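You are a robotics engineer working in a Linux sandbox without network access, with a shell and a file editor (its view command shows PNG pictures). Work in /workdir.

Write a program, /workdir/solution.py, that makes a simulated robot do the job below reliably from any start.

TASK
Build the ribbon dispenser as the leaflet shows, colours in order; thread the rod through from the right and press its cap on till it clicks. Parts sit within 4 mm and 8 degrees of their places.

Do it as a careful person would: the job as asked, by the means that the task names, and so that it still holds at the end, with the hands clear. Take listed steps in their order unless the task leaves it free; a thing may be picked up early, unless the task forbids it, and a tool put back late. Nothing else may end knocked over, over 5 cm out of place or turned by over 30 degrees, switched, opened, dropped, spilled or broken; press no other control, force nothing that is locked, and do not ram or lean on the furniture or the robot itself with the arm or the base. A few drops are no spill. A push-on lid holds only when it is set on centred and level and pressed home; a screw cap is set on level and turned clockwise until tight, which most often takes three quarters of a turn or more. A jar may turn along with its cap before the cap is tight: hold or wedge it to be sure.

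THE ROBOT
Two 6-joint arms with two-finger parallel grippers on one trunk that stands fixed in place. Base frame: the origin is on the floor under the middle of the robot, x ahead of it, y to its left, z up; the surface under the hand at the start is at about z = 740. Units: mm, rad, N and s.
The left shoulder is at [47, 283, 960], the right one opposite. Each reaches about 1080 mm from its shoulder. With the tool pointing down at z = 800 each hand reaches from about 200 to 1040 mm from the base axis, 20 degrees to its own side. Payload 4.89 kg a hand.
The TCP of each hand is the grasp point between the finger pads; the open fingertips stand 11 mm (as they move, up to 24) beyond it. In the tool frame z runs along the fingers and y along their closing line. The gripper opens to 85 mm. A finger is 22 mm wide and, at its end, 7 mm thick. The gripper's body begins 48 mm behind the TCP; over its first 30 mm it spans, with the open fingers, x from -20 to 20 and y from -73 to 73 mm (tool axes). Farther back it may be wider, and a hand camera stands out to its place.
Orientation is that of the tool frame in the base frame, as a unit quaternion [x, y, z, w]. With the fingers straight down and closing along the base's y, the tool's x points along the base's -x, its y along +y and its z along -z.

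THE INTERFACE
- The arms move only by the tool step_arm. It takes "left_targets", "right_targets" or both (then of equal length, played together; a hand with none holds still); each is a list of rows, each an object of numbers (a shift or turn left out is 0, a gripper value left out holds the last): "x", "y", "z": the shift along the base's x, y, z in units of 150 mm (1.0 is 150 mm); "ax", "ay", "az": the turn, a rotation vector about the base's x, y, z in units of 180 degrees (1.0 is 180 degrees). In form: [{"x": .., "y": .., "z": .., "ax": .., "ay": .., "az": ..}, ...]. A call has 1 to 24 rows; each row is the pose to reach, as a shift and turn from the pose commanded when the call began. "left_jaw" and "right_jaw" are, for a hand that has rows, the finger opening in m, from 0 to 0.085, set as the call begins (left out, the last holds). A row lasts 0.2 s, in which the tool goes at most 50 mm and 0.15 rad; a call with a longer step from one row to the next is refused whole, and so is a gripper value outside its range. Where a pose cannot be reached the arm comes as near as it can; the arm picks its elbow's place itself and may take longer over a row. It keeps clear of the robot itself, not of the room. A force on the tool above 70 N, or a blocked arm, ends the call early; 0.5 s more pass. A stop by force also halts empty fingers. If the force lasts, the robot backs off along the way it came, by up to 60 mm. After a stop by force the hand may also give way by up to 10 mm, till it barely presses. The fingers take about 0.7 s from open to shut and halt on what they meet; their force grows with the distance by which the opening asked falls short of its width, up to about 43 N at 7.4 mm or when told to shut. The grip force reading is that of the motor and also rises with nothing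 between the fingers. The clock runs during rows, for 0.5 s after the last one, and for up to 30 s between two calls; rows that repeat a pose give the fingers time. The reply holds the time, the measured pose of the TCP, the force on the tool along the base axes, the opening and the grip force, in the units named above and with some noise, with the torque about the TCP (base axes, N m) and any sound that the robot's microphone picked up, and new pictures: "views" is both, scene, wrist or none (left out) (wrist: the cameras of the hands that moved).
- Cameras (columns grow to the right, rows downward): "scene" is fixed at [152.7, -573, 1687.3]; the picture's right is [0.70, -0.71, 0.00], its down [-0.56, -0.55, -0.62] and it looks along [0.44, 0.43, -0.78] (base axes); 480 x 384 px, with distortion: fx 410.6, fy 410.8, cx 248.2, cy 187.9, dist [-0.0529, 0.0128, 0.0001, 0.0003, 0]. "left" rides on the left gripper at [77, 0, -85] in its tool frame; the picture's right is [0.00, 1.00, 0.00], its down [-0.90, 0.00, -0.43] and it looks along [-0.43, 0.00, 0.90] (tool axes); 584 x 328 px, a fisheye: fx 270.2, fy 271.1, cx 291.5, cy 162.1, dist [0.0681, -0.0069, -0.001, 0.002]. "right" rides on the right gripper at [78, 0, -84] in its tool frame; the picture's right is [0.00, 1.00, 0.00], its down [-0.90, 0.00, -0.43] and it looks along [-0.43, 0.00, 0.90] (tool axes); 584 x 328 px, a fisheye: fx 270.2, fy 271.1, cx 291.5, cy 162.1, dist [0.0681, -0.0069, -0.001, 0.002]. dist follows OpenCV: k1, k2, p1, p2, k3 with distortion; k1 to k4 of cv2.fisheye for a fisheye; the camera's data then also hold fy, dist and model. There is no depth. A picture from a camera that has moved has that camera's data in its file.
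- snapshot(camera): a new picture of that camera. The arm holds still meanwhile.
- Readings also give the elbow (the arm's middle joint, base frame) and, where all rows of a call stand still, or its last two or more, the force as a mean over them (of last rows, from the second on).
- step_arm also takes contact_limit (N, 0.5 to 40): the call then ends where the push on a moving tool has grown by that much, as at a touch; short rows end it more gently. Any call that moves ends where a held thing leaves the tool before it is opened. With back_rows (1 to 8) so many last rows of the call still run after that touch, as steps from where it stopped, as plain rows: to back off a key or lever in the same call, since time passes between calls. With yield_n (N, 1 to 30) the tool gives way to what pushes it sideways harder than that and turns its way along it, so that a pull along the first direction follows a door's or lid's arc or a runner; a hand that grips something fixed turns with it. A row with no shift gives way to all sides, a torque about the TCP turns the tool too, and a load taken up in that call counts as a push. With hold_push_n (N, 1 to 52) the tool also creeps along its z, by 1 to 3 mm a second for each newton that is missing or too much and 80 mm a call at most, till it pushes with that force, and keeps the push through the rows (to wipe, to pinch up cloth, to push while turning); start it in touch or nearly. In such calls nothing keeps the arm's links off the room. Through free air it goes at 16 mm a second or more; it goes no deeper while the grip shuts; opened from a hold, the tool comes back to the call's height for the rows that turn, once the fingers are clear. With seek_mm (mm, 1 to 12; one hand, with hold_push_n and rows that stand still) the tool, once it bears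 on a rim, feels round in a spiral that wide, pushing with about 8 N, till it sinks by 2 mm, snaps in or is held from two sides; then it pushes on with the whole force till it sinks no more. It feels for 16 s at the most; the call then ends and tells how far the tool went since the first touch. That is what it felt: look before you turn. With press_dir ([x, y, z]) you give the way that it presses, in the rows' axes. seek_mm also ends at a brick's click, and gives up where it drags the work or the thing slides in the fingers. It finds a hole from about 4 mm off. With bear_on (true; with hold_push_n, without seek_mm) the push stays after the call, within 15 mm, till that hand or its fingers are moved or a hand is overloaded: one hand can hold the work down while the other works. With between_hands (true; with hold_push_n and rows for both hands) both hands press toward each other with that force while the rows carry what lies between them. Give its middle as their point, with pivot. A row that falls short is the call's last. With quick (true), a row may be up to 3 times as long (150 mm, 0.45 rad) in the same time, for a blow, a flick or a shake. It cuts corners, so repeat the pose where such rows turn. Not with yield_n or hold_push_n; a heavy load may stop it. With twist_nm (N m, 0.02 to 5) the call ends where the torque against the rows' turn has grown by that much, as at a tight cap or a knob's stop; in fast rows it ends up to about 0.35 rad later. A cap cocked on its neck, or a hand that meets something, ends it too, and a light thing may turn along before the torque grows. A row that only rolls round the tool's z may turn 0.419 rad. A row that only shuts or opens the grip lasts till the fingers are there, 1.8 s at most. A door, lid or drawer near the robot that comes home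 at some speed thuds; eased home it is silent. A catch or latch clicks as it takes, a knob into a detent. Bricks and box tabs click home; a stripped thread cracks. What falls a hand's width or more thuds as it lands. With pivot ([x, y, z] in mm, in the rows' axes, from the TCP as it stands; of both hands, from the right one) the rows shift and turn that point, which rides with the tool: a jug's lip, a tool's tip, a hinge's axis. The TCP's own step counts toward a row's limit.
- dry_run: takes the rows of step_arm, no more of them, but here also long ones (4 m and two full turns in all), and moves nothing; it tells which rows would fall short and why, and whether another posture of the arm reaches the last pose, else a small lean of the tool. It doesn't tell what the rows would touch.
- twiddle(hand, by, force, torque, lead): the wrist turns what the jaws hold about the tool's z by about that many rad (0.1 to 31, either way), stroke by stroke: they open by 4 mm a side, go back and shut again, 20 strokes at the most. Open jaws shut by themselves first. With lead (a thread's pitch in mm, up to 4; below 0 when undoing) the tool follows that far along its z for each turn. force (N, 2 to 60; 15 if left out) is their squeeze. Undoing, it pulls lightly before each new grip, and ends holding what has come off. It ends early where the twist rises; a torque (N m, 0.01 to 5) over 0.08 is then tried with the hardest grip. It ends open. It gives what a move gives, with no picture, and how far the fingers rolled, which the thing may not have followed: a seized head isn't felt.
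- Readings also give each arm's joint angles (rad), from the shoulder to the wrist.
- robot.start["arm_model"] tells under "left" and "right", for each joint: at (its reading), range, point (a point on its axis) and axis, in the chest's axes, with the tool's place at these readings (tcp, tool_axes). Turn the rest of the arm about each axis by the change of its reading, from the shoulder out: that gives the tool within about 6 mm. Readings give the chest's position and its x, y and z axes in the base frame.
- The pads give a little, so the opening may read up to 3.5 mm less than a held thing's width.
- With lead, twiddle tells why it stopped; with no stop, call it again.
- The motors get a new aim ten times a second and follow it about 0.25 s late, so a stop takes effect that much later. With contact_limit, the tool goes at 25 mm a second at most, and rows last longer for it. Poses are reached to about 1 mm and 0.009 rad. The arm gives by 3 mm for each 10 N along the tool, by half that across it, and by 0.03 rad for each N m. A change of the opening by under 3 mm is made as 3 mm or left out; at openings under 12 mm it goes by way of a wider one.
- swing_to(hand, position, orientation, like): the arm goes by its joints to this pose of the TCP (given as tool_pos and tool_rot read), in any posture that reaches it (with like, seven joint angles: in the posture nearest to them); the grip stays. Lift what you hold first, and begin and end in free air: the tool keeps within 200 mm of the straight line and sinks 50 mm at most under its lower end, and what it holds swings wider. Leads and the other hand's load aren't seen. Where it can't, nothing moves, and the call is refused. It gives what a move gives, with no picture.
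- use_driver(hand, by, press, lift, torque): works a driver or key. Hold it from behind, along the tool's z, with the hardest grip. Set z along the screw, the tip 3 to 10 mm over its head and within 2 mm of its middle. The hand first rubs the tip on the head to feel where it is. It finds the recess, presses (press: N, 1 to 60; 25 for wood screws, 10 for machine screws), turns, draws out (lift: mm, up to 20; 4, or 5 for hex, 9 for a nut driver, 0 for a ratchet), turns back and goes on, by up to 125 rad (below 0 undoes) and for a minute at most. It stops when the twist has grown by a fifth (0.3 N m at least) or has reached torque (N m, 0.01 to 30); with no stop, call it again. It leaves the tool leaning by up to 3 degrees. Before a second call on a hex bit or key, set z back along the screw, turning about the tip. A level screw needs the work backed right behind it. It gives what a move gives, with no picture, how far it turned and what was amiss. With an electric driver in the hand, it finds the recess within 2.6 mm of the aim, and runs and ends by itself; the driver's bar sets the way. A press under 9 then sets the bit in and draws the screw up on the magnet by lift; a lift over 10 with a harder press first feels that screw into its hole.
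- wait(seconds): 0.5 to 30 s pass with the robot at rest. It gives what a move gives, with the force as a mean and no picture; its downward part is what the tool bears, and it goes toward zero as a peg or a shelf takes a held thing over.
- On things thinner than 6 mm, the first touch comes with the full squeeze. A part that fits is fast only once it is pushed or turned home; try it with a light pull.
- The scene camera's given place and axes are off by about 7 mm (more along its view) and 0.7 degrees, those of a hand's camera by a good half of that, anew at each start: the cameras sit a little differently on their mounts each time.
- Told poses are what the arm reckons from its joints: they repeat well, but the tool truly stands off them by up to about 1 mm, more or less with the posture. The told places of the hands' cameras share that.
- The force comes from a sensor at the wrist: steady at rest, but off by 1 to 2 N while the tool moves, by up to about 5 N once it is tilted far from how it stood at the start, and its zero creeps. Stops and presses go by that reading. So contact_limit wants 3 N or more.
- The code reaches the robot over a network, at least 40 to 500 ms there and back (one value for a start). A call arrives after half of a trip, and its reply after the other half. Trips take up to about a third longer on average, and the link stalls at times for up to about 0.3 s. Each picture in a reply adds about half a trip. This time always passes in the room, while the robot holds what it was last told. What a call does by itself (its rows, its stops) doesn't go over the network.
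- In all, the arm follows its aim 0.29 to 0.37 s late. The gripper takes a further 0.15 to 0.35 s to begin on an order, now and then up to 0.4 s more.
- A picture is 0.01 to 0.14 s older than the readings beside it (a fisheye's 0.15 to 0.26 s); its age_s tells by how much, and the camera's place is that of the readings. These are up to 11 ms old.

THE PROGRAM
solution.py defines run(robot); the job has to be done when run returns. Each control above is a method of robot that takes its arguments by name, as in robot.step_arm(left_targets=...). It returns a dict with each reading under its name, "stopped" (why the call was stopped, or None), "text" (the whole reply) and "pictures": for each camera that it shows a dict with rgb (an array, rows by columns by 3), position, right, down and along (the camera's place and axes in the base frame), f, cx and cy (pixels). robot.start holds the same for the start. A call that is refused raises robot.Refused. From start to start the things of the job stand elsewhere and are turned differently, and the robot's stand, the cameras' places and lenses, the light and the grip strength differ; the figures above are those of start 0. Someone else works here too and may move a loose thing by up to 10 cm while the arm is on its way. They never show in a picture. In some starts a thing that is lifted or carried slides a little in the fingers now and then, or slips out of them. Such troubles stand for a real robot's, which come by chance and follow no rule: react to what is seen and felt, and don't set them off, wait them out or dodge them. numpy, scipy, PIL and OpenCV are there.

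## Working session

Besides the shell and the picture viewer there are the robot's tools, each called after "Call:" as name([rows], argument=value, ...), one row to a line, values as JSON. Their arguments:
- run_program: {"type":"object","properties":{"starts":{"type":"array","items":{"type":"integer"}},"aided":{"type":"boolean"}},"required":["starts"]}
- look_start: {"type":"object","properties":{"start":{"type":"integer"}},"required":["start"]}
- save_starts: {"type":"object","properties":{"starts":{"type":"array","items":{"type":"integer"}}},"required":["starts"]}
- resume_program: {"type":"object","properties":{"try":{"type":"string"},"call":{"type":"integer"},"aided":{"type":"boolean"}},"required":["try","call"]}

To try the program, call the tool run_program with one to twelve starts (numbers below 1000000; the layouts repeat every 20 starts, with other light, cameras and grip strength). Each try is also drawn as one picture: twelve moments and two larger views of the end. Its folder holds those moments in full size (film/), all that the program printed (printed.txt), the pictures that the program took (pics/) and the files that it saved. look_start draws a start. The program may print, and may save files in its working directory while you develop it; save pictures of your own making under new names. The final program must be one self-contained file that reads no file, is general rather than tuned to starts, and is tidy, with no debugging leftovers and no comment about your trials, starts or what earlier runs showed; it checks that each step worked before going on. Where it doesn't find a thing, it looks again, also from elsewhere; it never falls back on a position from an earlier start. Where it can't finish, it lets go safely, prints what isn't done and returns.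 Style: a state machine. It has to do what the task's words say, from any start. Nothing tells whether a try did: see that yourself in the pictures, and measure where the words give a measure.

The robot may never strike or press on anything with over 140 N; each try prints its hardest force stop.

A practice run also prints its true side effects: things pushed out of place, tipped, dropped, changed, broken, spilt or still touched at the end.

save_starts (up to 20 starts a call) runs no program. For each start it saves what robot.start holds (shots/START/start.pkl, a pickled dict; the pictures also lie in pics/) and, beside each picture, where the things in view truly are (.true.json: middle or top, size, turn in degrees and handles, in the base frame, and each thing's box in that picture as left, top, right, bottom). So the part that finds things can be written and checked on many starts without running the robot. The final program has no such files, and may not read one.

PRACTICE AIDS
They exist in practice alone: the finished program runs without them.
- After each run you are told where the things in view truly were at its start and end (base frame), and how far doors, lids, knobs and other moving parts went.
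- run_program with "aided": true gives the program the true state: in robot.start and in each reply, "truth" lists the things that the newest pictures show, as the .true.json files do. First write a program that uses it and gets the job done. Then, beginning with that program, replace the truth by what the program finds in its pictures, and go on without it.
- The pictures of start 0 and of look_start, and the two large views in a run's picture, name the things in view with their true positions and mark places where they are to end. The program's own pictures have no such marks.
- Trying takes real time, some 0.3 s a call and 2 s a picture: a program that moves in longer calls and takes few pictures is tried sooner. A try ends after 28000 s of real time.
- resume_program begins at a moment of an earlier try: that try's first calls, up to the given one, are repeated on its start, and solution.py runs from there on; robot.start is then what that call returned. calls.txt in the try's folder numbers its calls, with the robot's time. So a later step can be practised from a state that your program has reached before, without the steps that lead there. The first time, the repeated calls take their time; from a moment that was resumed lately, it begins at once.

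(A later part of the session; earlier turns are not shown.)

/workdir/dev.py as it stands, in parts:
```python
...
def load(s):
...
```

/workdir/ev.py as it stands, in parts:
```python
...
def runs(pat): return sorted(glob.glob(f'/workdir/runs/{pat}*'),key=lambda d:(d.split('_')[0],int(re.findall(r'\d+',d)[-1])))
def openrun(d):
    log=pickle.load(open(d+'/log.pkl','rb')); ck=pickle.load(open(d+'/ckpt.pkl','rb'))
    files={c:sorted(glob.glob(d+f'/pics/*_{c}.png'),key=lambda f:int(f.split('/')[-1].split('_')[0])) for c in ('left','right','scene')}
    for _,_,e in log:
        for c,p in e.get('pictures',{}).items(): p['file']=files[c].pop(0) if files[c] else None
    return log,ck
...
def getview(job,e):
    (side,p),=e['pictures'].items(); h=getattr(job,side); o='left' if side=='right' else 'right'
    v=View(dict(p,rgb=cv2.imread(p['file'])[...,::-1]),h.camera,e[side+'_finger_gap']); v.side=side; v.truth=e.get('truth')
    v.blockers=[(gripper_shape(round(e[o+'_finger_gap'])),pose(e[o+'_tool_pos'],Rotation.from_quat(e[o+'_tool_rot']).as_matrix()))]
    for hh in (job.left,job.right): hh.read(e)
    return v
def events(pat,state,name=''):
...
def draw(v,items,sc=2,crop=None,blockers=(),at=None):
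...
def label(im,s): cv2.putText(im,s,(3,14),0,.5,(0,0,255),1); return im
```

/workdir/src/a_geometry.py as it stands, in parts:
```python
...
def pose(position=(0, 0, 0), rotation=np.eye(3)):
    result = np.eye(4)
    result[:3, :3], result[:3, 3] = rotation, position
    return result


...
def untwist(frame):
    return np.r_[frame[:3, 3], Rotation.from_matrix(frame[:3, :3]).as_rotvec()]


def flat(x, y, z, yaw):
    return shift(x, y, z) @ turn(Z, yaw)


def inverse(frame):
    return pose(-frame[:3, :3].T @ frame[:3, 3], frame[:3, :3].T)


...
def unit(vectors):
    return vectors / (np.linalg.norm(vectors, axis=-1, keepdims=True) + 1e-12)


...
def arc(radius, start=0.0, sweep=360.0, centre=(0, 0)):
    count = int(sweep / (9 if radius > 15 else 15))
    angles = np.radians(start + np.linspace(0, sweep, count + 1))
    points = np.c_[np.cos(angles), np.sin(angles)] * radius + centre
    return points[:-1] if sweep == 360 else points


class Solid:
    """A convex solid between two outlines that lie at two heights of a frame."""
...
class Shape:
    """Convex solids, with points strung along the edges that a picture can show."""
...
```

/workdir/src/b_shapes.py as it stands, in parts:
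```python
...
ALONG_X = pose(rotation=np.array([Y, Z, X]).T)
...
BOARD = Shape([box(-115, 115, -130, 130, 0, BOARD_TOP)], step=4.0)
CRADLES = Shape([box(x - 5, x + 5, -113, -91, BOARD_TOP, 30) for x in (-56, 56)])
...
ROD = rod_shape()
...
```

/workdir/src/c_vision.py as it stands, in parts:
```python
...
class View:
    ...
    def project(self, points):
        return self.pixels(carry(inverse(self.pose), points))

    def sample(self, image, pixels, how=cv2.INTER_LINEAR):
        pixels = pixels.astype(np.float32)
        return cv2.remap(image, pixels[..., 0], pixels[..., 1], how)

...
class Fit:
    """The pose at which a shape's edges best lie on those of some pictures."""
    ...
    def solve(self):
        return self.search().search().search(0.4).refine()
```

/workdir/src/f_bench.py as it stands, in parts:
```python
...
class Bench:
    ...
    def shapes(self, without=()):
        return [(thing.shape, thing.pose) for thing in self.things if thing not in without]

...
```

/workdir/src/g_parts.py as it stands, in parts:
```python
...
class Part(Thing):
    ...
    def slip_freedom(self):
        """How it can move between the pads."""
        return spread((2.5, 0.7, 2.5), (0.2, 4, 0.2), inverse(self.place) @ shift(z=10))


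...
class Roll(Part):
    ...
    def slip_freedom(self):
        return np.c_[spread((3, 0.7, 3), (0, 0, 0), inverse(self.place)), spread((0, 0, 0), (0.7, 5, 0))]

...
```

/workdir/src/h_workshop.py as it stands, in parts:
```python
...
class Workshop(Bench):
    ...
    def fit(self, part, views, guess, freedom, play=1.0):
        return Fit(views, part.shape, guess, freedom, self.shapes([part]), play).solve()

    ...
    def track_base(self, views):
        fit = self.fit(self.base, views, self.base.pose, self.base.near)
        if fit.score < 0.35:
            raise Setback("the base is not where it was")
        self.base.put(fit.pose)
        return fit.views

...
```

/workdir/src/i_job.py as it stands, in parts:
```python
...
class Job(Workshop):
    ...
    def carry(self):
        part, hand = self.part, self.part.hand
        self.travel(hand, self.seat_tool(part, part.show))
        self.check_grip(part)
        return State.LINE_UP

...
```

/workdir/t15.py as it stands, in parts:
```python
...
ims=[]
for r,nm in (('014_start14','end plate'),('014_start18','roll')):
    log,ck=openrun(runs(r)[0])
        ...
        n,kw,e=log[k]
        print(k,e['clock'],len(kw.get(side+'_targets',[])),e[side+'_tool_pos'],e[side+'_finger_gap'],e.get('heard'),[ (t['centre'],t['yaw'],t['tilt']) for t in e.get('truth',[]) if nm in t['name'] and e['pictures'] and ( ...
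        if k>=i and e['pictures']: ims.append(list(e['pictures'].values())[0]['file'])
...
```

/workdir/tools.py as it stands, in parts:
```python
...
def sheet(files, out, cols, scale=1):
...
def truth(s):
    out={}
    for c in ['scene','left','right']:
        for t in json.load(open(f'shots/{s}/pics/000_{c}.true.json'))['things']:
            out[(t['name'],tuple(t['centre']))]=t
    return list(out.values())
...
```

```bash
cd /workdir && for s in 1 2 4 11 13 17 19; do echo == $s; grep -A9 'LINE_UP rod' runs/014_start$s/printed.txt | grep -v '^#' | cut -c1-130; done; cat > t16.py <<'E'
from ev import *
ims=[]
for run,c,job,views in events('014_start1[179]','LINE_UP','rod'):
    for v in views: pass
    part=job.part
    vs=job.track_base(views[::-1])
    f=job.fit(part,vs,part.pose,part.slip_freedom(),0.2)
    print(run,[v.side for v in vs],f.score,untwist(inverse(part.pose)@f.pose)[:3],np.degrees(untwist(inverse(part.pose)@f.pose)[3:]))
    for v in f.views: ims.append(label(draw(v,[(ROD,f.pose)],2,(760,400),job.shapes([part])),run+v.side))
sheet(ims,'v/a.png',2)
E
python t16.py
```

```text
== 1
     f73 #297 base v2 sc 0.79 n145 d[-0.6, 0.1, 0.0] r[0.0, 0.0, 0.1] err [-0.4, 0.3, -0.0] tilt 0 dyaw 0.0
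     f74 #297 rod v2 sc 0.60 n274 d[0.6, 0.3, 0.9] r[0.0, 0.5, -0.0] err [-0.8, -0.3, 1.4] tilt 90
rod 170 -0.5 [-2.2 -0.9  1.9] [-0.12, -0.26, -0.17]
rod 136 0.3 [-2.5 -1.1  1. ] [0.0, -0.3, -0.21]
rod 102 -0.2 [-2.7 -1.   2. ] [-0.09, -0.31, -0.22]
rod 68 0.5 [-2.1 -0.7  1.8] [-0.09, -0.22, -0.15]
rod 34 -0.5 [-2.6 -1.   1.8] [-0.09, -0.33, -0.24]
rod 0 0.3 [-2.4 -1.1  1.6] [-0.06, -0.32, -0.18]
== 2
     f73 #290 base v2 sc 0.79 n147 d[-0.2, -0.7, 0.0] r[0.0, 0.0, -0.0] err [-0.2, 0.4, -0.0] tilt 0 dyaw 0.3
     f74 #290 rod v2 sc 0.54 n276 d[-0.0, -0.1, 1.0] r[-0.0, 0.2, 0.1] err [0.2, 2.6, 0.3] tilt 90
rod 170 -0.0 [-1.7  0.7  0.7] [-0.25, -0.21, -0.19]
rod 136 -0.7 [-1.8  0.4  0.9] [-0.23, -0.26, -0.23]
rod 102 -0.4 [-1.8  0.3  1. ] [-0.23, -0.25, -0.21]
rod 68 -0.6 [-1.6  0.2  0.6] [-0.18, -0.23, -0.2]
rod 34 -0.1 [-1.5  1.   1. ] [-0.31, -0.22, -0.19]
rod 0 -0.2 [-1.9  0.7  0.8] [-0.28, -0.27, -0.24]
== 4
     f73 #301 base v2 sc 0.79 n130 d[0.4, 0.7, 0.0] r[0.0, 0.0, 0.0] err [0.4, 0.2, -0.0] tilt 0 dyaw 0.6
     f74 #301 rod v2 sc 0.54 n267 d[1.7, 0.2, 3.4] r[0.0, -0.3, 0.1] err [0.3, 0.7, 3.5] tilt 90
rod 170 0.2 [-0.6 -0.1  0.7] [-0.09, -0.06, -0.07]
rod 136 0.2 [-0.5 -0.2  0.9] [-0.08, -0.04, -0.08]
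rod 102 0.1 [-1.4 -0.1  0.4] [-0.04, -0.13, -0.14]
rod 68 0.2 [-1.  -0.7  0.9] [-0.03, -0.05, -0.03]
rod 34 0.9 [-2.1 -2.6  3.7] [0.0, -0.07, -0.03]
rod 0 0.8 [-4.3 -3.4  5.7] [0.06, -0.09, -0.06]
== 11
     f73 #293 base v2 sc 0.78 n143 d[-0.4, 0.2, 0.0] r[0.0, 0.0, 0.1] err [-0.3, 0.4, 0.0] tilt 0 dyaw -0.4
     f74 #293 rod v2 sc 0.55 n287 d[1.3, -0.2, 0.8] r[0.0, 0.7, -0.1] err [-0.9, -0.2, 1.7] tilt 90
rod 170 -0.1 [ 0.1 -0.6 -0.2] [0.08, 0.06, -0.02]
rod 136 0.7 [-0.2  0.  -0.7] [0.03, 0.03, -0.03]
rod 102 -0.0 [ 0.1 -0.4 -0.6] [0.06, 0.06, 0.01]
rod 68 -0.1 [ 0.  -0.3 -0.8] [0.09, 0.03, -0.03]
rod 34 0.4 [ 0.1 -0.8 -0.3] [0.13, 0.07, 0.02]
rod 0 0.5 [ 0.4 -2.  -0.1] [0.14, 0.01, -0.05]
== 13
     f73 #296 base v2 sc 0.80 n182 d[-0.1, -0.5, 0.0] r[0.0, 0.0, 0.1] err [-0.4, -0.5, 0.0] tilt 0 dyaw 0.3
     f74 #296 rod v2 sc 0.56 n275 d[0.7, 0.1, 1.4] r[-0.0, 0.5, 0.1] err [-0.7, -0.3, 2.0] tilt 90
rod 170 -0.2 [-1.8 -0.9  1.3] [-0.01, -0.24, -0.17]
rod 136 -0.0 [-1.2 -1.6  0.2] [0.14, -0.16, -0.1]
rod 102 -0.5 [-1.2 -0.7 -0.1] [0.06, -0.16, -0.11]
rod 68 0.3 [-1.2 -0.7  1. ] [-0.02, -0.16, -0.1]
rod 34 -0.0 [-1.4 -1.8  1. ] [0.12, -0.18, -0.12]
rod 0 0.3 [-0.5 -1.8  1.1] [0.07, -0.11, -0.07]
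== 17
     f73 #292 base v2 sc 0.81 n161 d[-1.1, -0.4, 0.0] r[0.0, 0.0, 0.3] err [-0.4, 0.9, 0.0] tilt 0 dyaw 0.4
     f74 #292 rod v2 sc 0.62 n276 d[-0.5, 0.1, 1.3] r[0.0, 0.8, 0.2] err [0.1, 0.8, 2.1] tilt 90
rod 170 2.4 [ 0.  -5.3 -1.1] [0.16, -0.03, 0.05]
rod 136 0.1 [ 0.1 -0.1 -1.1] [0.14, -0.01, 0.04]
rod 102 -0.1 [-0.4 -0.2 -1.4] [0.16, -0.08, 0.0]
rod 68 0.3 [ 0.  -0.3 -1.7] [0.22, -0.05, 0.02]
rod 34 0.5 [ 0.4 -0.6 -0.9] [0.2, -0.03, 0.01]
rod 0 0.1 [ 1. -1. -1.] [0.31, -0.04, 0.05]
== 19
     f73 #293 base v2 sc 0.81 n120 d[-0.7, -0.3, 0.0] r[0.0, 0.0, -0.0] err [-1.3, -0.1, 0.0] tilt 0 dyaw -0.2
     f74 #293 rod v2 sc 0.55 n274 d[0.4, -0.2, 1.4] r[0.0, 0.8, 0.1] err [-1.2, 0.1, 1.7] tilt 90
rod 170 0.5 [-0.7 -1.4  0.6] [0.12, -0.11, -0.07]
rod 136 0.0 [-0.8 -0.7  0.4] [0.04, -0.12, -0.07]
rod 102 0.0 [-0.6 -0.8  0.2] [0.05, -0.09, -0.07]
rod 68 -0.1 [-0.2 -0.7  0.4] [0.05, -0.09, -0.07]
rod 34 0.0 [ 0.1 -1.2  0.6] [0.1, -0.1, -0.08]
rod 0 0.6 [-0.8 -0.9  0.3] [0.01, -0.14, -0.09]
014_start11 ['right', 'left'] 0.5522751186995859 [ 1.28 -0.16  0.84] [ 0.    0.7  -0.07]
014_start17 ['right', 'left'] 0.6171346691164528 [-0.53  0.14  1.34] [0.   0.79 0.24]
014_start19 ['right', 'left'] 0.5467720865953348 [ 0.41 -0.16  1.37] [0.   0.82 0.06]
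```

View /workdir/v/a.png

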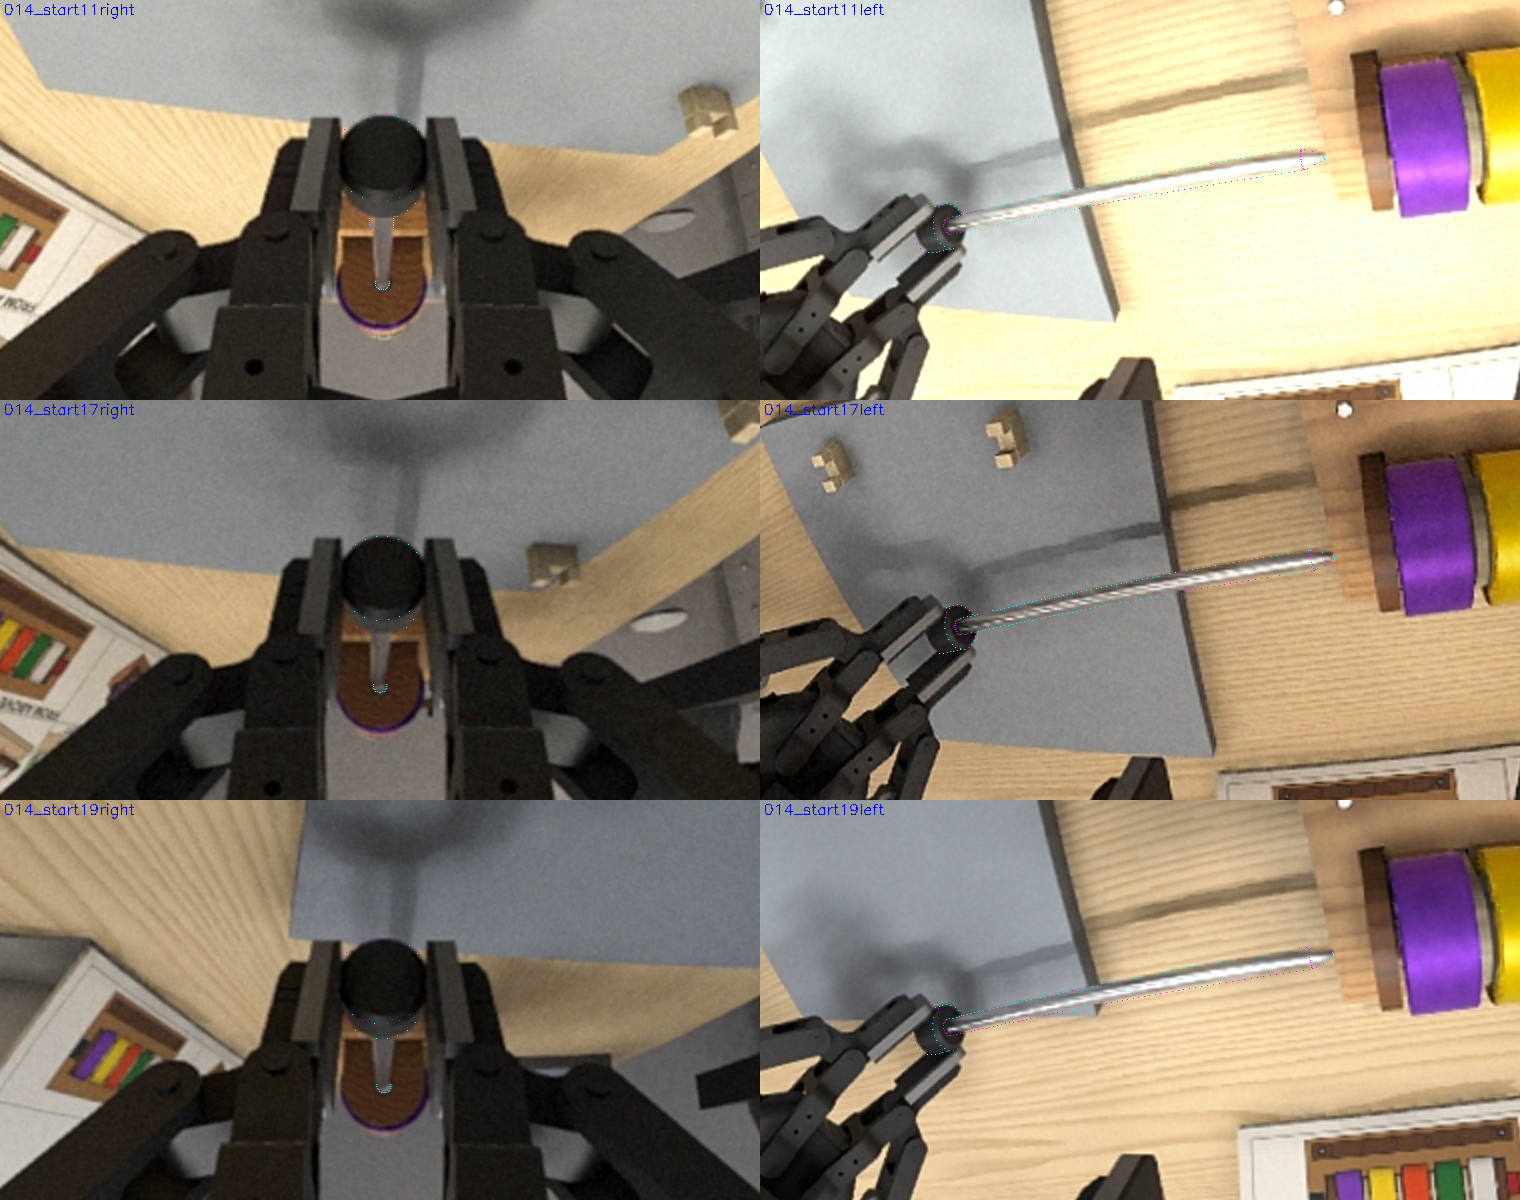

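```bash
cd /workdir && cat > t17.py <<'E'
from ev import *
ims=[]
for run,c,job,views in events('014_start1','LINE_UP','rod'):
    part=job.part
    vs=job.track_base(views[::-1]); v=vs[1]
    P=part.pose
    # rectify the side view onto the plane through the rod's axis that faces the camera
    eye=carry(inverse(P),v.pose[:3,3]); n=unit(eye*[0,1,1]); t=np.cross(n,[1,0,0])
    xs=np.arange(-196,26,1/7); ts=np.arange(-14,14,1/7)
    pts=xs[None,:,None]*np.array([1,0,0])+ts[:,None,None]*t
    im=v.sample(v.rgb,v.project(carry(P,pts)),cv2.INTER_CUBIC).clip(0,255).astype(np.uint8)
    for x in range(-190,21,10):
        for tt in (-4,4,-11,11): cv2.circle(im,(int((x+196)*7),int((tt+14)*7)),1,(255,0,0),-1)
    for x in (-186,0,16): cv2.line(im,(int((x+196)*7),0),(int((x+196)*7),30),(255,0,0),1)
    ims.append(label(im,run+' n'+str(n.round(2))))
sheet(ims,'v/a.png',1)
E
python t17.py
```

```text
(no output)
```

View /workdir/v/a.png

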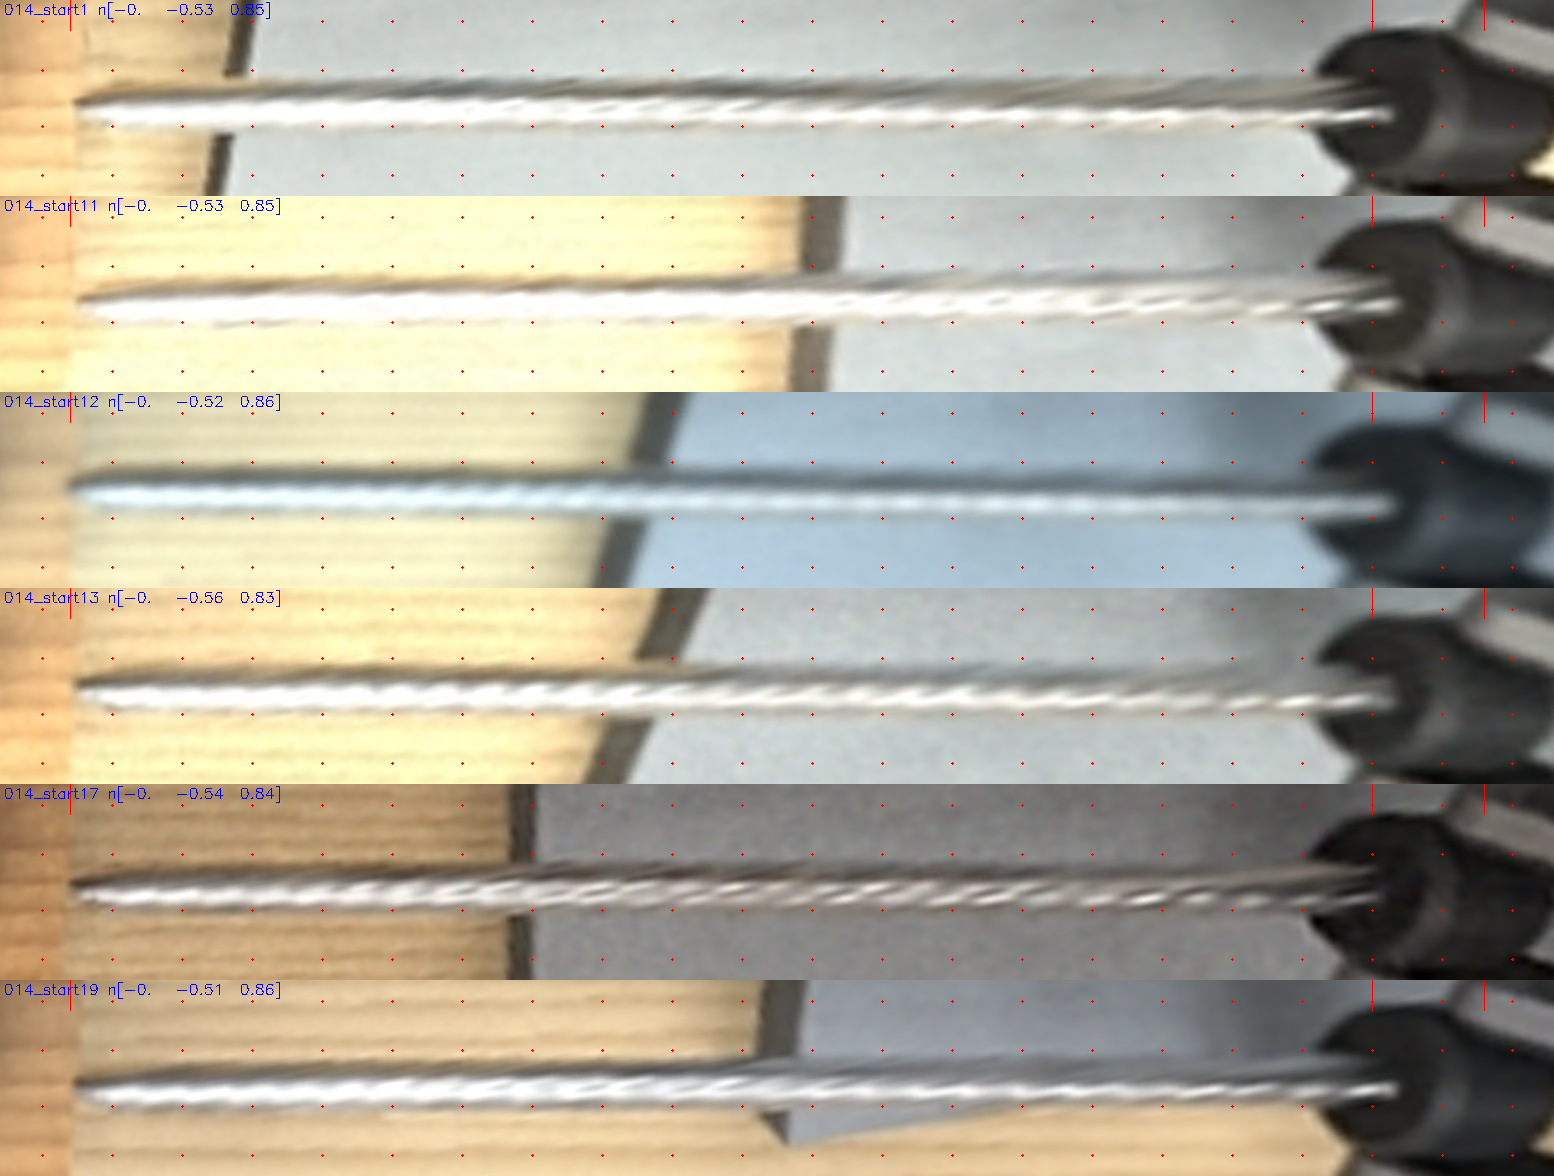

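```bash
cd /workdir && cat > t18.py <<'E'
from ev import *
def rod(r,L=186,tp=6,hr=11,hl=16):
    return Shape([Solid(arc(1.0), -L, tp-L, ALONG_X, top=arc(r)),Solid(arc(r), tp-L, 0, ALONG_X),Solid(arc(hr),0,hl,ALONG_X)],step=2.5)
data=[]
for run,c,job,views in events('014','LINE_UP','rod'):
    vs=job.track_base(views[::-1]); t=[t for t in vs[1].truth if t['name']=='headed rod'][0]
    data.append((run,job,vs,t,job.part.pose,job.shapes([job.part]),job.part.slip_freedom()))
print(data[0][3])
for a in [(4,),(3.5,),(3.25,),(3,),(2.75,),(3,185),(3,184),(3,186,4),(3,186,6,10.5)]:
    sh=rod(*a); S=[];E=[]
    for run,job,vs,t,P,bl,fr in data:
        f=Fit(vs,sh,P,fr,bl,0.2).solve(); d=untwist(inverse(P)@f.pose)
        S.append(f.score); E.append(np.r_[carry(f.pose,sh.middle)-t['centre'],d[:3],np.degrees(d[4:])])
    print(a,np.round(np.mean(S),3),np.mean(E,0),np.std(E,0))
E
python t18.py
```

```text
{'name': 'headed rod', 'centre': [644.0, -248.0, 791.0], 'size': [22.0, 22.0, 202.0], 'yaw': -58.0, 'tilt': 90, 'foot_top_z': [779.0, 803.0]}
(4,) 0.555 [-0.27  0.52  1.73  0.58  0.08  1.47  0.4   0.08] [0.63 1.01 0.81 0.65 0.25 0.77 0.33 0.14]
(3.5,) 0.592 [-0.42  0.44  0.89  0.65  0.03  1.06  0.1   0.14] [0.77 0.73 0.78 0.62 0.33 0.33 0.43 0.17]
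(3.25,) 0.647 [-0.43  0.16  0.54  0.93 -0.09  0.99 -0.09  0.07] [0.73 0.4  1.42 1.15 0.23 1.   0.31 0.16]
(3,) 0.679 [-0.85  0.5   1.18  0.59 -0.2   1.05  0.3   0.28] [0.86 0.7  1.12 1.07 0.32 0.89 0.4  0.19]
(2.75,) 0.665 [-1.04  1.24  1.56 -0.14 -0.22  1.21  0.45  0.4 ] [0.73 1.73 0.97 0.79 0.33 0.76 0.4  0.16]
(3, 185) 0.679 [-0.73  0.69  0.94 -0.1  -0.17  0.92  0.24  0.22] [0.96 0.39 1.5  1.07 0.35 1.01 0.39 0.19]
(3, 184) 0.675 [-0.72  1.28  0.89 -1.18 -0.17  0.9   0.22  0.22] [0.7  1.01 1.02 0.46 0.35 0.81 0.4  0.31]
(3, 186, 4) 0.696 [-0.87  0.29  1.21  0.8  -0.19  1.05  0.32  0.3 ] [0.85 0.35 1.03 1.12 0.29 0.94 0.52 0.27]
(3, 186, 6, 10.5) 0.682 [-1.08  0.44  1.51  0.65 -0.19  0.9   0.63  0.44] [0.81 0.38 0.6  0.9  0.47 0.3  0.33 0.2 ]
```

```bash
cd /workdir && cat >> t18.py <<'E'
sh=rod(3,186,4); ims=[]
for run,job,vs,t,P,bl,fr in data:
    f=Fit(vs,sh,P,fr,bl,0.2).solve(); d=untwist(inverse(P)@f.pose)
    print(run,t['foot_top_z'],'nominal',carry(P,sh.middle)-t['centre'],'fit',carry(f.pose,sh.middle)-t['centre'],'head',d[:3],'tip',carry(inverse(P)@f.pose,[-186,0,0])-[-186,0,0],round(f.score,2))
    ims.append(label(draw(f.views[0],[(sh,f.pose)],6,(390,760),bl),run))
sheet(ims[:4],'v/a.png',4)
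E
python t18.py | tail -8
```

```text
014_start1 [779.0, 803.0] nominal [-1.14  0.34 -0.35] fit [-1.12 -0.38  0.39] head [ 0.72 -0.02  0.67] tip [0.72 0.1  0.82] 0.72
014_start2 [780.0, 803.0] nominal [ 0.52  3.54 -1.03] fit [-1.16  0.13  0.48] head [ 3.39 -0.4  -0.25] tip [ 3.45 -3.21  3.56] 0.67
014_start4 [779.0, 802.0] nominal [0.21 2.43 0.55] fit [-0.25  0.91  3.46] head [1.51 0.03 3.24] tip [ 1.51 -1.12  2.53] 0.7
014_start11 [779.0, 802.0] nominal [-0.82  1.05 -0.2 ] fit [-1.5   0.17  1.43] head [ 0.86 -0.37  0.55] tip [ 0.88 -1.06  2.92] 0.65
014_start12 [780.0, 802.0] nominal [ 0.61  0.22 -0.2 ] fit [0.34 0.48 0.36] head [-0.26  0.28  0.8 ] tip [-0.25 -0.93  0.26] 0.68
014_start13 [779.0, 801.0] nominal [-0.68  0.42 -0.1 ] fit [-1.54  0.16  1.7 ] head [ 0.27 -0.26  1.12] tip [ 0.28 -1.57  2.6 ] 0.66
014_start17 [779.0, 801.0] nominal [ 0.37  0.26 -0.38] fit [0.35 0.48 0.2 ] head [-0.22 -0.06  0.99] tip [-0.22  0.04  0.09] 0.74
014_start19 [780.0, 803.0] nominal [-0.95  0.53 -0.9 ] fit [-2.07  0.4   1.65] head [ 0.13 -0.71  1.31] tip [ 0.15 -1.6   4.02] 0.74
```

View /workdir/v/a.png

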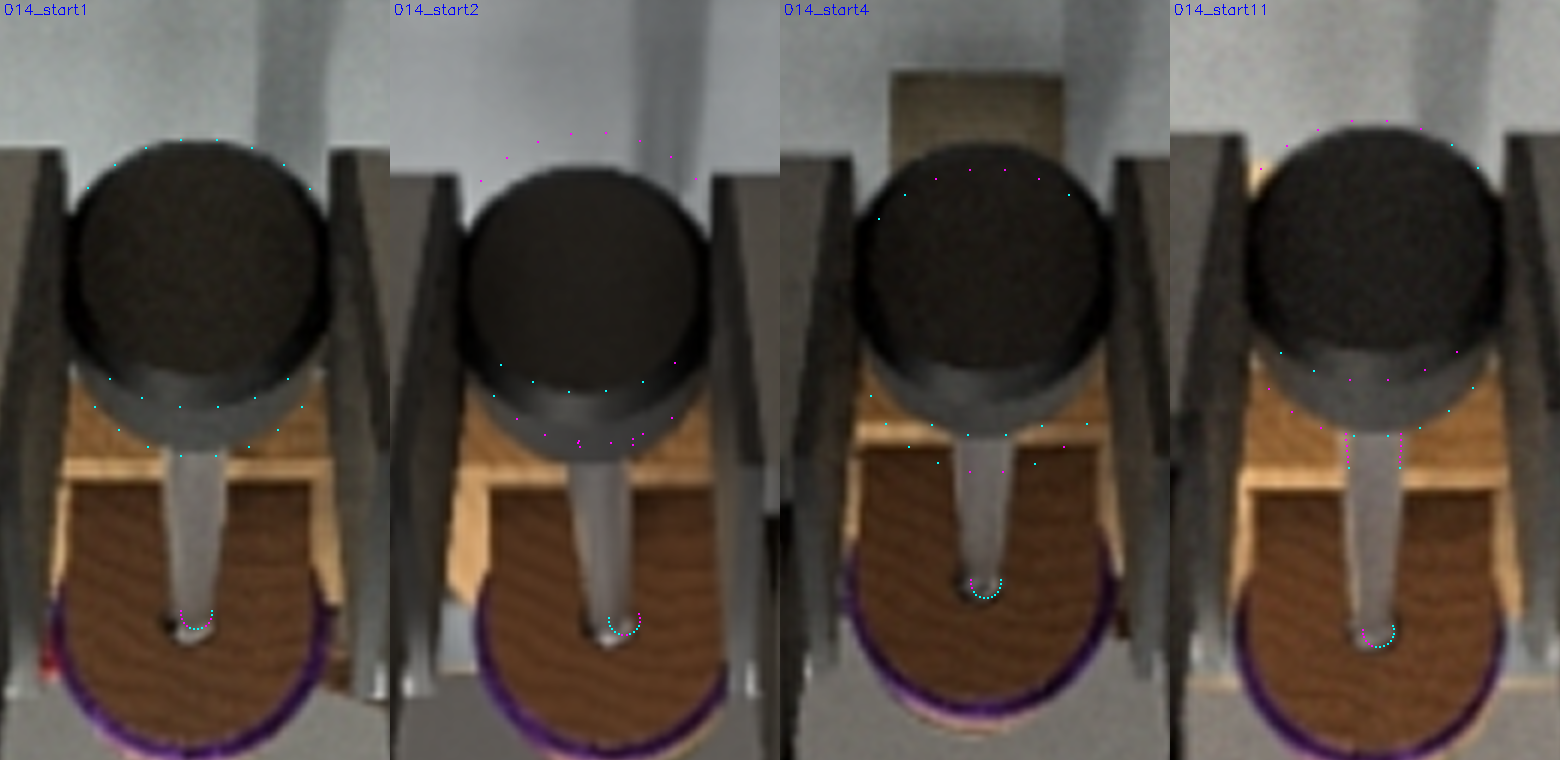

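```bash
cd /workdir && cat > t18.py <<'E'
from ev import *
def rod(r=3,L=186,tp=4,hr=11,hl=16,ch=2,step=6):
    return Shape([Solid(arc(1.2), -L, tp-L, ALONG_X, top=arc(r)),Solid(arc(r), tp-L, 0, ALONG_X),Solid(arc(hr),0,hl-ch,ALONG_X),Solid(arc(hr),hl-ch,hl,ALONG_X,top=arc(hr-ch))],step=step)
data=[]
for run,c,job,views in events('014','LINE_UP','rod'):
    vs=job.track_base(views[::-1]); t=[t for t in vs[1].truth if t['name']=='headed rod'][0]
    data.append((run,job,vs,t,job.part.pose,job.shapes([job.part]),job.part.slip_freedom()))
TH=[.97]
def outline(self, eye):
    sight = unit(eye - self.points)
    left, right = (sight * self.left).sum(1), (sight * self.right).sum(1)
    contour = (left > 0) != (right > 0)
    crease = self.sharp & (np.minimum(left, right) > 0.15)
    return (contour | crease) & (abs((sight * self.tangents).sum(1)) < TH[0])
Shape.outline=outline
for th,a in [(.97,{}),(.995,{}),(.995,dict(step=3)),(.995,dict(step=10)),(.995,dict(ch=3)),(.995,dict(ch=1.5)),(.995,dict(L=185)),(.995,dict(hl=15)),(.995,dict(hl=17)),(.995,dict(r=3.2))]:
    sh=rod(**a); S=[];E=[]; TH[0]=th
    for run,job,vs,t,P,bl,fr in data:
        f=Fit(vs,sh,P,fr,bl,0.2).solve(); d=untwist(inverse(P)@f.pose)
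        S.append(f.score); E.append(np.r_[carry(f.pose,sh.middle)-t['centre'],d[:3],np.degrees(d[4:])])
    print(th,a,np.round(np.mean(S),3),np.mean(E,0),np.std(E,0))
sh=rod(); ims=[]
for run,job,vs,t,P,bl,fr in data:
    f=Fit(vs,sh,P,fr,bl,0.2).solve(); d=untwist(inverse(P)@f.pose)
    print(run,'nominal',carry(P,sh.middle)-t['centre'],'fit',carry(f.pose,sh.middle)-t['centre'],'head',d[:3],'tip',carry(inverse(P)@f.pose,[-186,0,0])-[-186,0,0],round(f.score,2))
    ims.append(label(draw(f.views[0],[(sh,f.pose)],6,(390,700),bl),run))
sheet(ims[:4],'v/a.png',4)
E
python t18.py
```

```text
0.97 {} 0.705 [-0.78  0.31  1.04  0.78 -0.04  0.7   0.45  0.34] [0.89 0.58 0.76 0.75 0.42 0.33 0.36 0.31]
0.995 {} 0.661 [-0.72  0.33  1.04  0.76 -0.06  0.69  0.46  0.28] [0.84 0.58 0.71 0.73 0.41 0.3  0.35 0.18]
0.995 {'step': 3} 0.67 [-0.73  0.36  1.05  0.74 -0.11  0.94  0.29  0.26] [0.79 0.63 0.98 0.71 0.4  0.75 0.33 0.17]
0.995 {'step': 10} 0.66 [-0.54  0.35  1.24  0.75  0.    0.73  0.57  0.21] [0.89 0.68 0.85 0.68 0.41 0.36 0.46 0.17]
0.995 {'ch': 3} 0.65 [-0.67 -0.05  0.88  1.14 -0.05  0.58  0.42  0.27] [0.82 0.4  0.66 0.92 0.41 0.32 0.41 0.17]
0.995 {'ch': 1.5} 0.659 [-0.72  0.5   1.07  0.59 -0.07  0.75  0.44  0.28] [0.84 0.67 0.73 0.67 0.41 0.29 0.35 0.17]
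0.995 {'L': 185} 0.648 [-0.7   0.26  0.92  0.33 -0.08  0.61  0.43  0.26] [0.81 0.53 0.7  0.95 0.4  0.33 0.36 0.19]
0.995 {'hl': 15} 0.65 [-0.67  0.45  0.88  1.14 -0.05  0.58  0.42  0.27] [0.82 0.4  0.66 0.92 0.41 0.32 0.41 0.17]
0.995 {'hl': 17} 0.649 [-0.72  0.11  1.13  0.48 -0.09  0.86  0.4   0.28] [0.84 0.72 0.73 0.65 0.4  0.28 0.35 0.17]
0.995 {'r': 3.2} 0.663 [-0.58  0.29  0.98  0.81 -0.03  0.69  0.42  0.21] [0.84 0.55 0.75 0.75 0.42 0.31 0.38 0.18]
014_start1 nominal [-1.14  0.34 -0.35] fit [-1.35 -0.51  1.  ] head [ 0.84 -0.04  0.31] tip [ 0.86 -0.37  2.59] 0.66
014_start2 nominal [ 0.52  3.54 -1.03] fit [-0.45  1.62  0.27] head [ 1.92 -0.2   1.06] tip [ 1.93 -1.91  1.56] 0.6
014_start4 nominal [0.21 2.43 0.55] fit [0.05 0.66 2.2 ] head [1.76 0.37 0.65] tip [ 1.78 -0.86  2.84] 0.67
014_start11 nominal [-0.82  1.05 -0.2 ] fit [-1.56 -0.05  1.34] head [ 1.08 -0.65  0.4 ] tip [ 1.1  -0.89  2.9 ] 0.67
014_start12 nominal [ 0.61  0.22 -0.2 ] fit [0.47 0.33 0.2 ] head [-0.11  0.59  0.37] tip [-0.11 -1.    0.42] 0.65
014_start13 nominal [-0.68  0.42 -0.1 ] fit [-1.13  0.02  1.56] head [0.4  0.15 0.88] tip [ 0.42 -1.15  2.59] 0.65
014_start17 nominal [ 0.37  0.26 -0.38] fit [0.18 0.27 0.18] head [-0.   -0.08  0.67] tip [-0.   -0.33  0.43] 0.69
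014_start19 nominal [-0.95  0.53 -0.9 ] fit [-1.95  0.31  1.58] head [ 0.21 -0.66  1.15] tip [ 0.24 -1.4   4.06] 0.71
```

View /workdir/v/a.png

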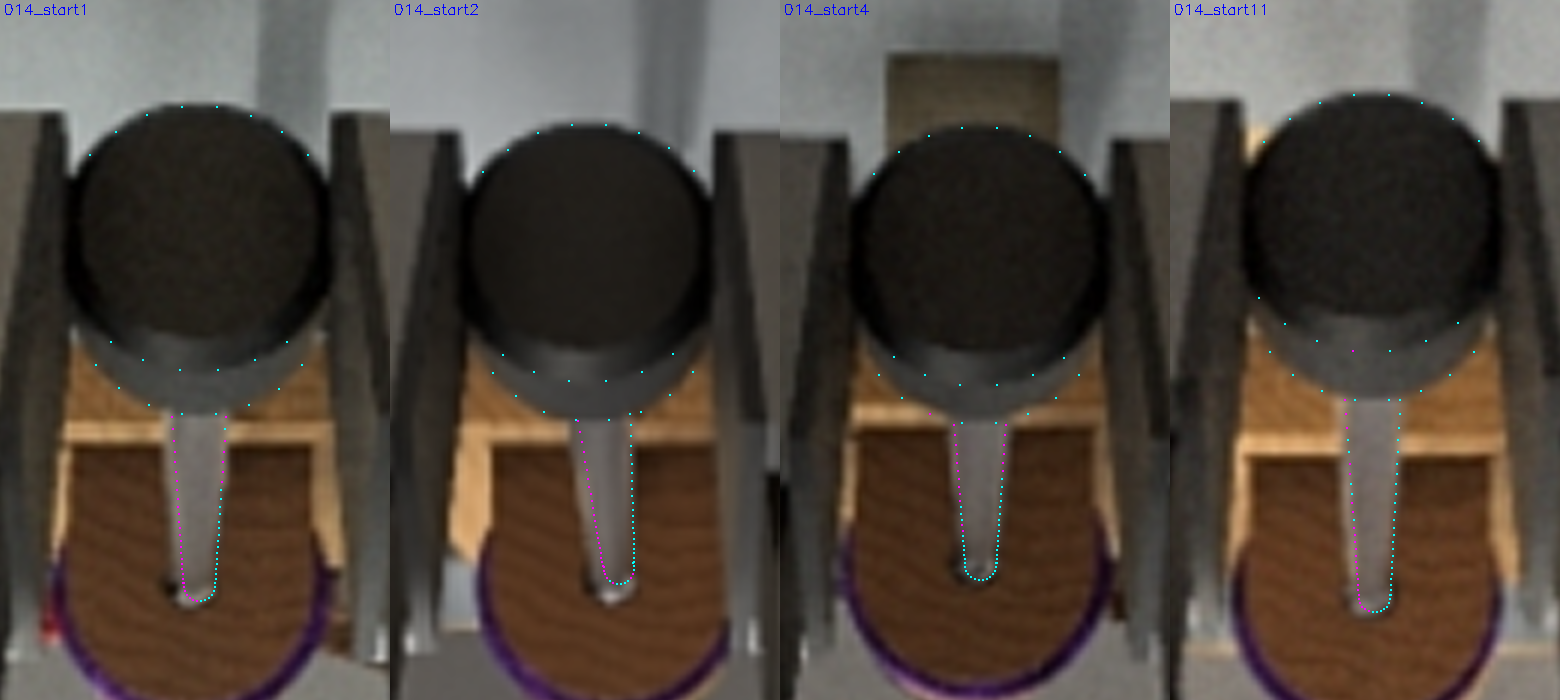

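```bash
cd /workdir
cat > t19.py <<'E'
from ev import *
ims=[]
for run,c,job,views in events('014_start15','LOCATE','rod'):
    for v in views: ims.append(draw(v,[(ROD,job.rod.pose),(CRADLES,job.boards[1].pose),(BOARD,job.boards[1].pose)],2,(780,560)))
    break
sheet(ims,'v/a.png',2)
for r,c in (('014_start14',70),('014_start18',269)):
    log,ck=openrun('runs/'+r)
    for i in range(c-1,c+3):
        n,kw,e=log[i]; s='left' if 'left_targets' in kw else 'right'
        print(i,len(kw.get(s+'_targets',[])),e['clock'],e[s+'_tool_pos'],e[s+'_finger_gap'],e[s+'_finger_force'],e['stopped'],e.get('heard'))
import collections
C=collections.Counter()
for d in runs('014'):
    for n,kw,e in openrun(d)[0]:
        if e.get('stopped'): C[re.sub(r'\d+','',e['stopped'])]+=1
for k,v in C.items(): print(v,k)
import json
for s in range(20):
    T=pickle.load(open(f'shots/{s}/start.pkl','rb'))
    from tools import truth
    T=truth(s); b=[t for t in T if t['name']=='ribbon board']; r=[t for t in T if t['name']=='headed rod']
    if b and r: print(s,carry(inverse(flat(*b[0]['centre'][:2],740,b[0]['yaw'])),r[0]['centre']).round(0),b[0]['size'],end='; ')
E
python t19.py
```

```text
69 1 231.2 [688.4, 311.3, 826.5] 8.0 43.8 None None
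70 8 233.6 [661.1, 65.8, 868.6] 0.0 34.9 stopped in row 7 (left hand): the held thing left the tool; the commanded pose is now the measured one None
71 2 235.1 [661.1, 65.9, 868.7] 0.0 35.5 None None
72 10 238.3 [661.1, 65.9, 868.6] 0.0 35.5 None None
268 1 733.6 [716.6, -526.4, 788.5] 56.5 24.0 None None
269 20 736.5 [724.6, -408.5, 849.1] 32.8 1.7 stopped in row 9 (right hand): the held thing left the tool; the commanded pose is now the measured one None
270 2 737.8 [724.6, -408.4, 849.1] 0.0 19.5 None None
271 10 741.0 [724.6, -408.4, 849.1] 0.0 19.4 None None
48 stopped in row  (left hand): the force on the tool changed by as much as was asked; the commanded pose now lies on the row's line, as far along as the tool got
17 stopped in row  (left hand): it sank and bears again, or is held from two sides; the commanded pose is now the measured one
32 stopped in row  (right hand): the force on the tool changed by as much as was asked; the commanded pose now lies on the row's line, as far along as the tool got
1 stopped in row  (left hand): the held thing left the tool; the commanded pose is now the measured one
1 stopped in row  (right hand): the held thing left the tool; the commanded pose is now the measured one
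0 [   1. -102.   28.] [230.0, 260.0, 30.0]; 1 [   2. -102.   28.] [230.0, 260.0, 30.0]; 2 [   2. -102.   28.] [230.0, 260.0, 30.0]; 3 [   2. -102.   28.] [230.0, 260.0, 30.0]; 4 [   3. -102.   28.] [230.0, 260.0, 30.0]; 5 [   1. -102.   28.] [230.0, 260.0, 30.0]; 6 [   1. -102.   28.] [230.0, 260.0, 30.0]; 7 [   1. -101.   28.] [230.0, 260.0, 30.0]; 8 [   2. -102.   28.] [230.0, 260.0, 30.0]; 9 [   3. -102.   28.] [230.0, 260.0, 30.0]; 10 [   3. -102.   28.] [230.0, 260.0, 30.0]; 12 [   1. -102.   28.] [230.0, 260.0, 30.0]; 14 [   1. -102.   28.] [230.0, 260.0, 30.0]; 15 [   2. -102.   28.] [230.0, 260.0, 30.0]; 16 [   2. -102.   28.] [230.0, 260.0, 30.0]; 17 [   1. -102.   28.] [230.0, 260.0, 30.0]; 19 [   1. -102.   28.] [230.0, 260.0, 30.0]; 
```

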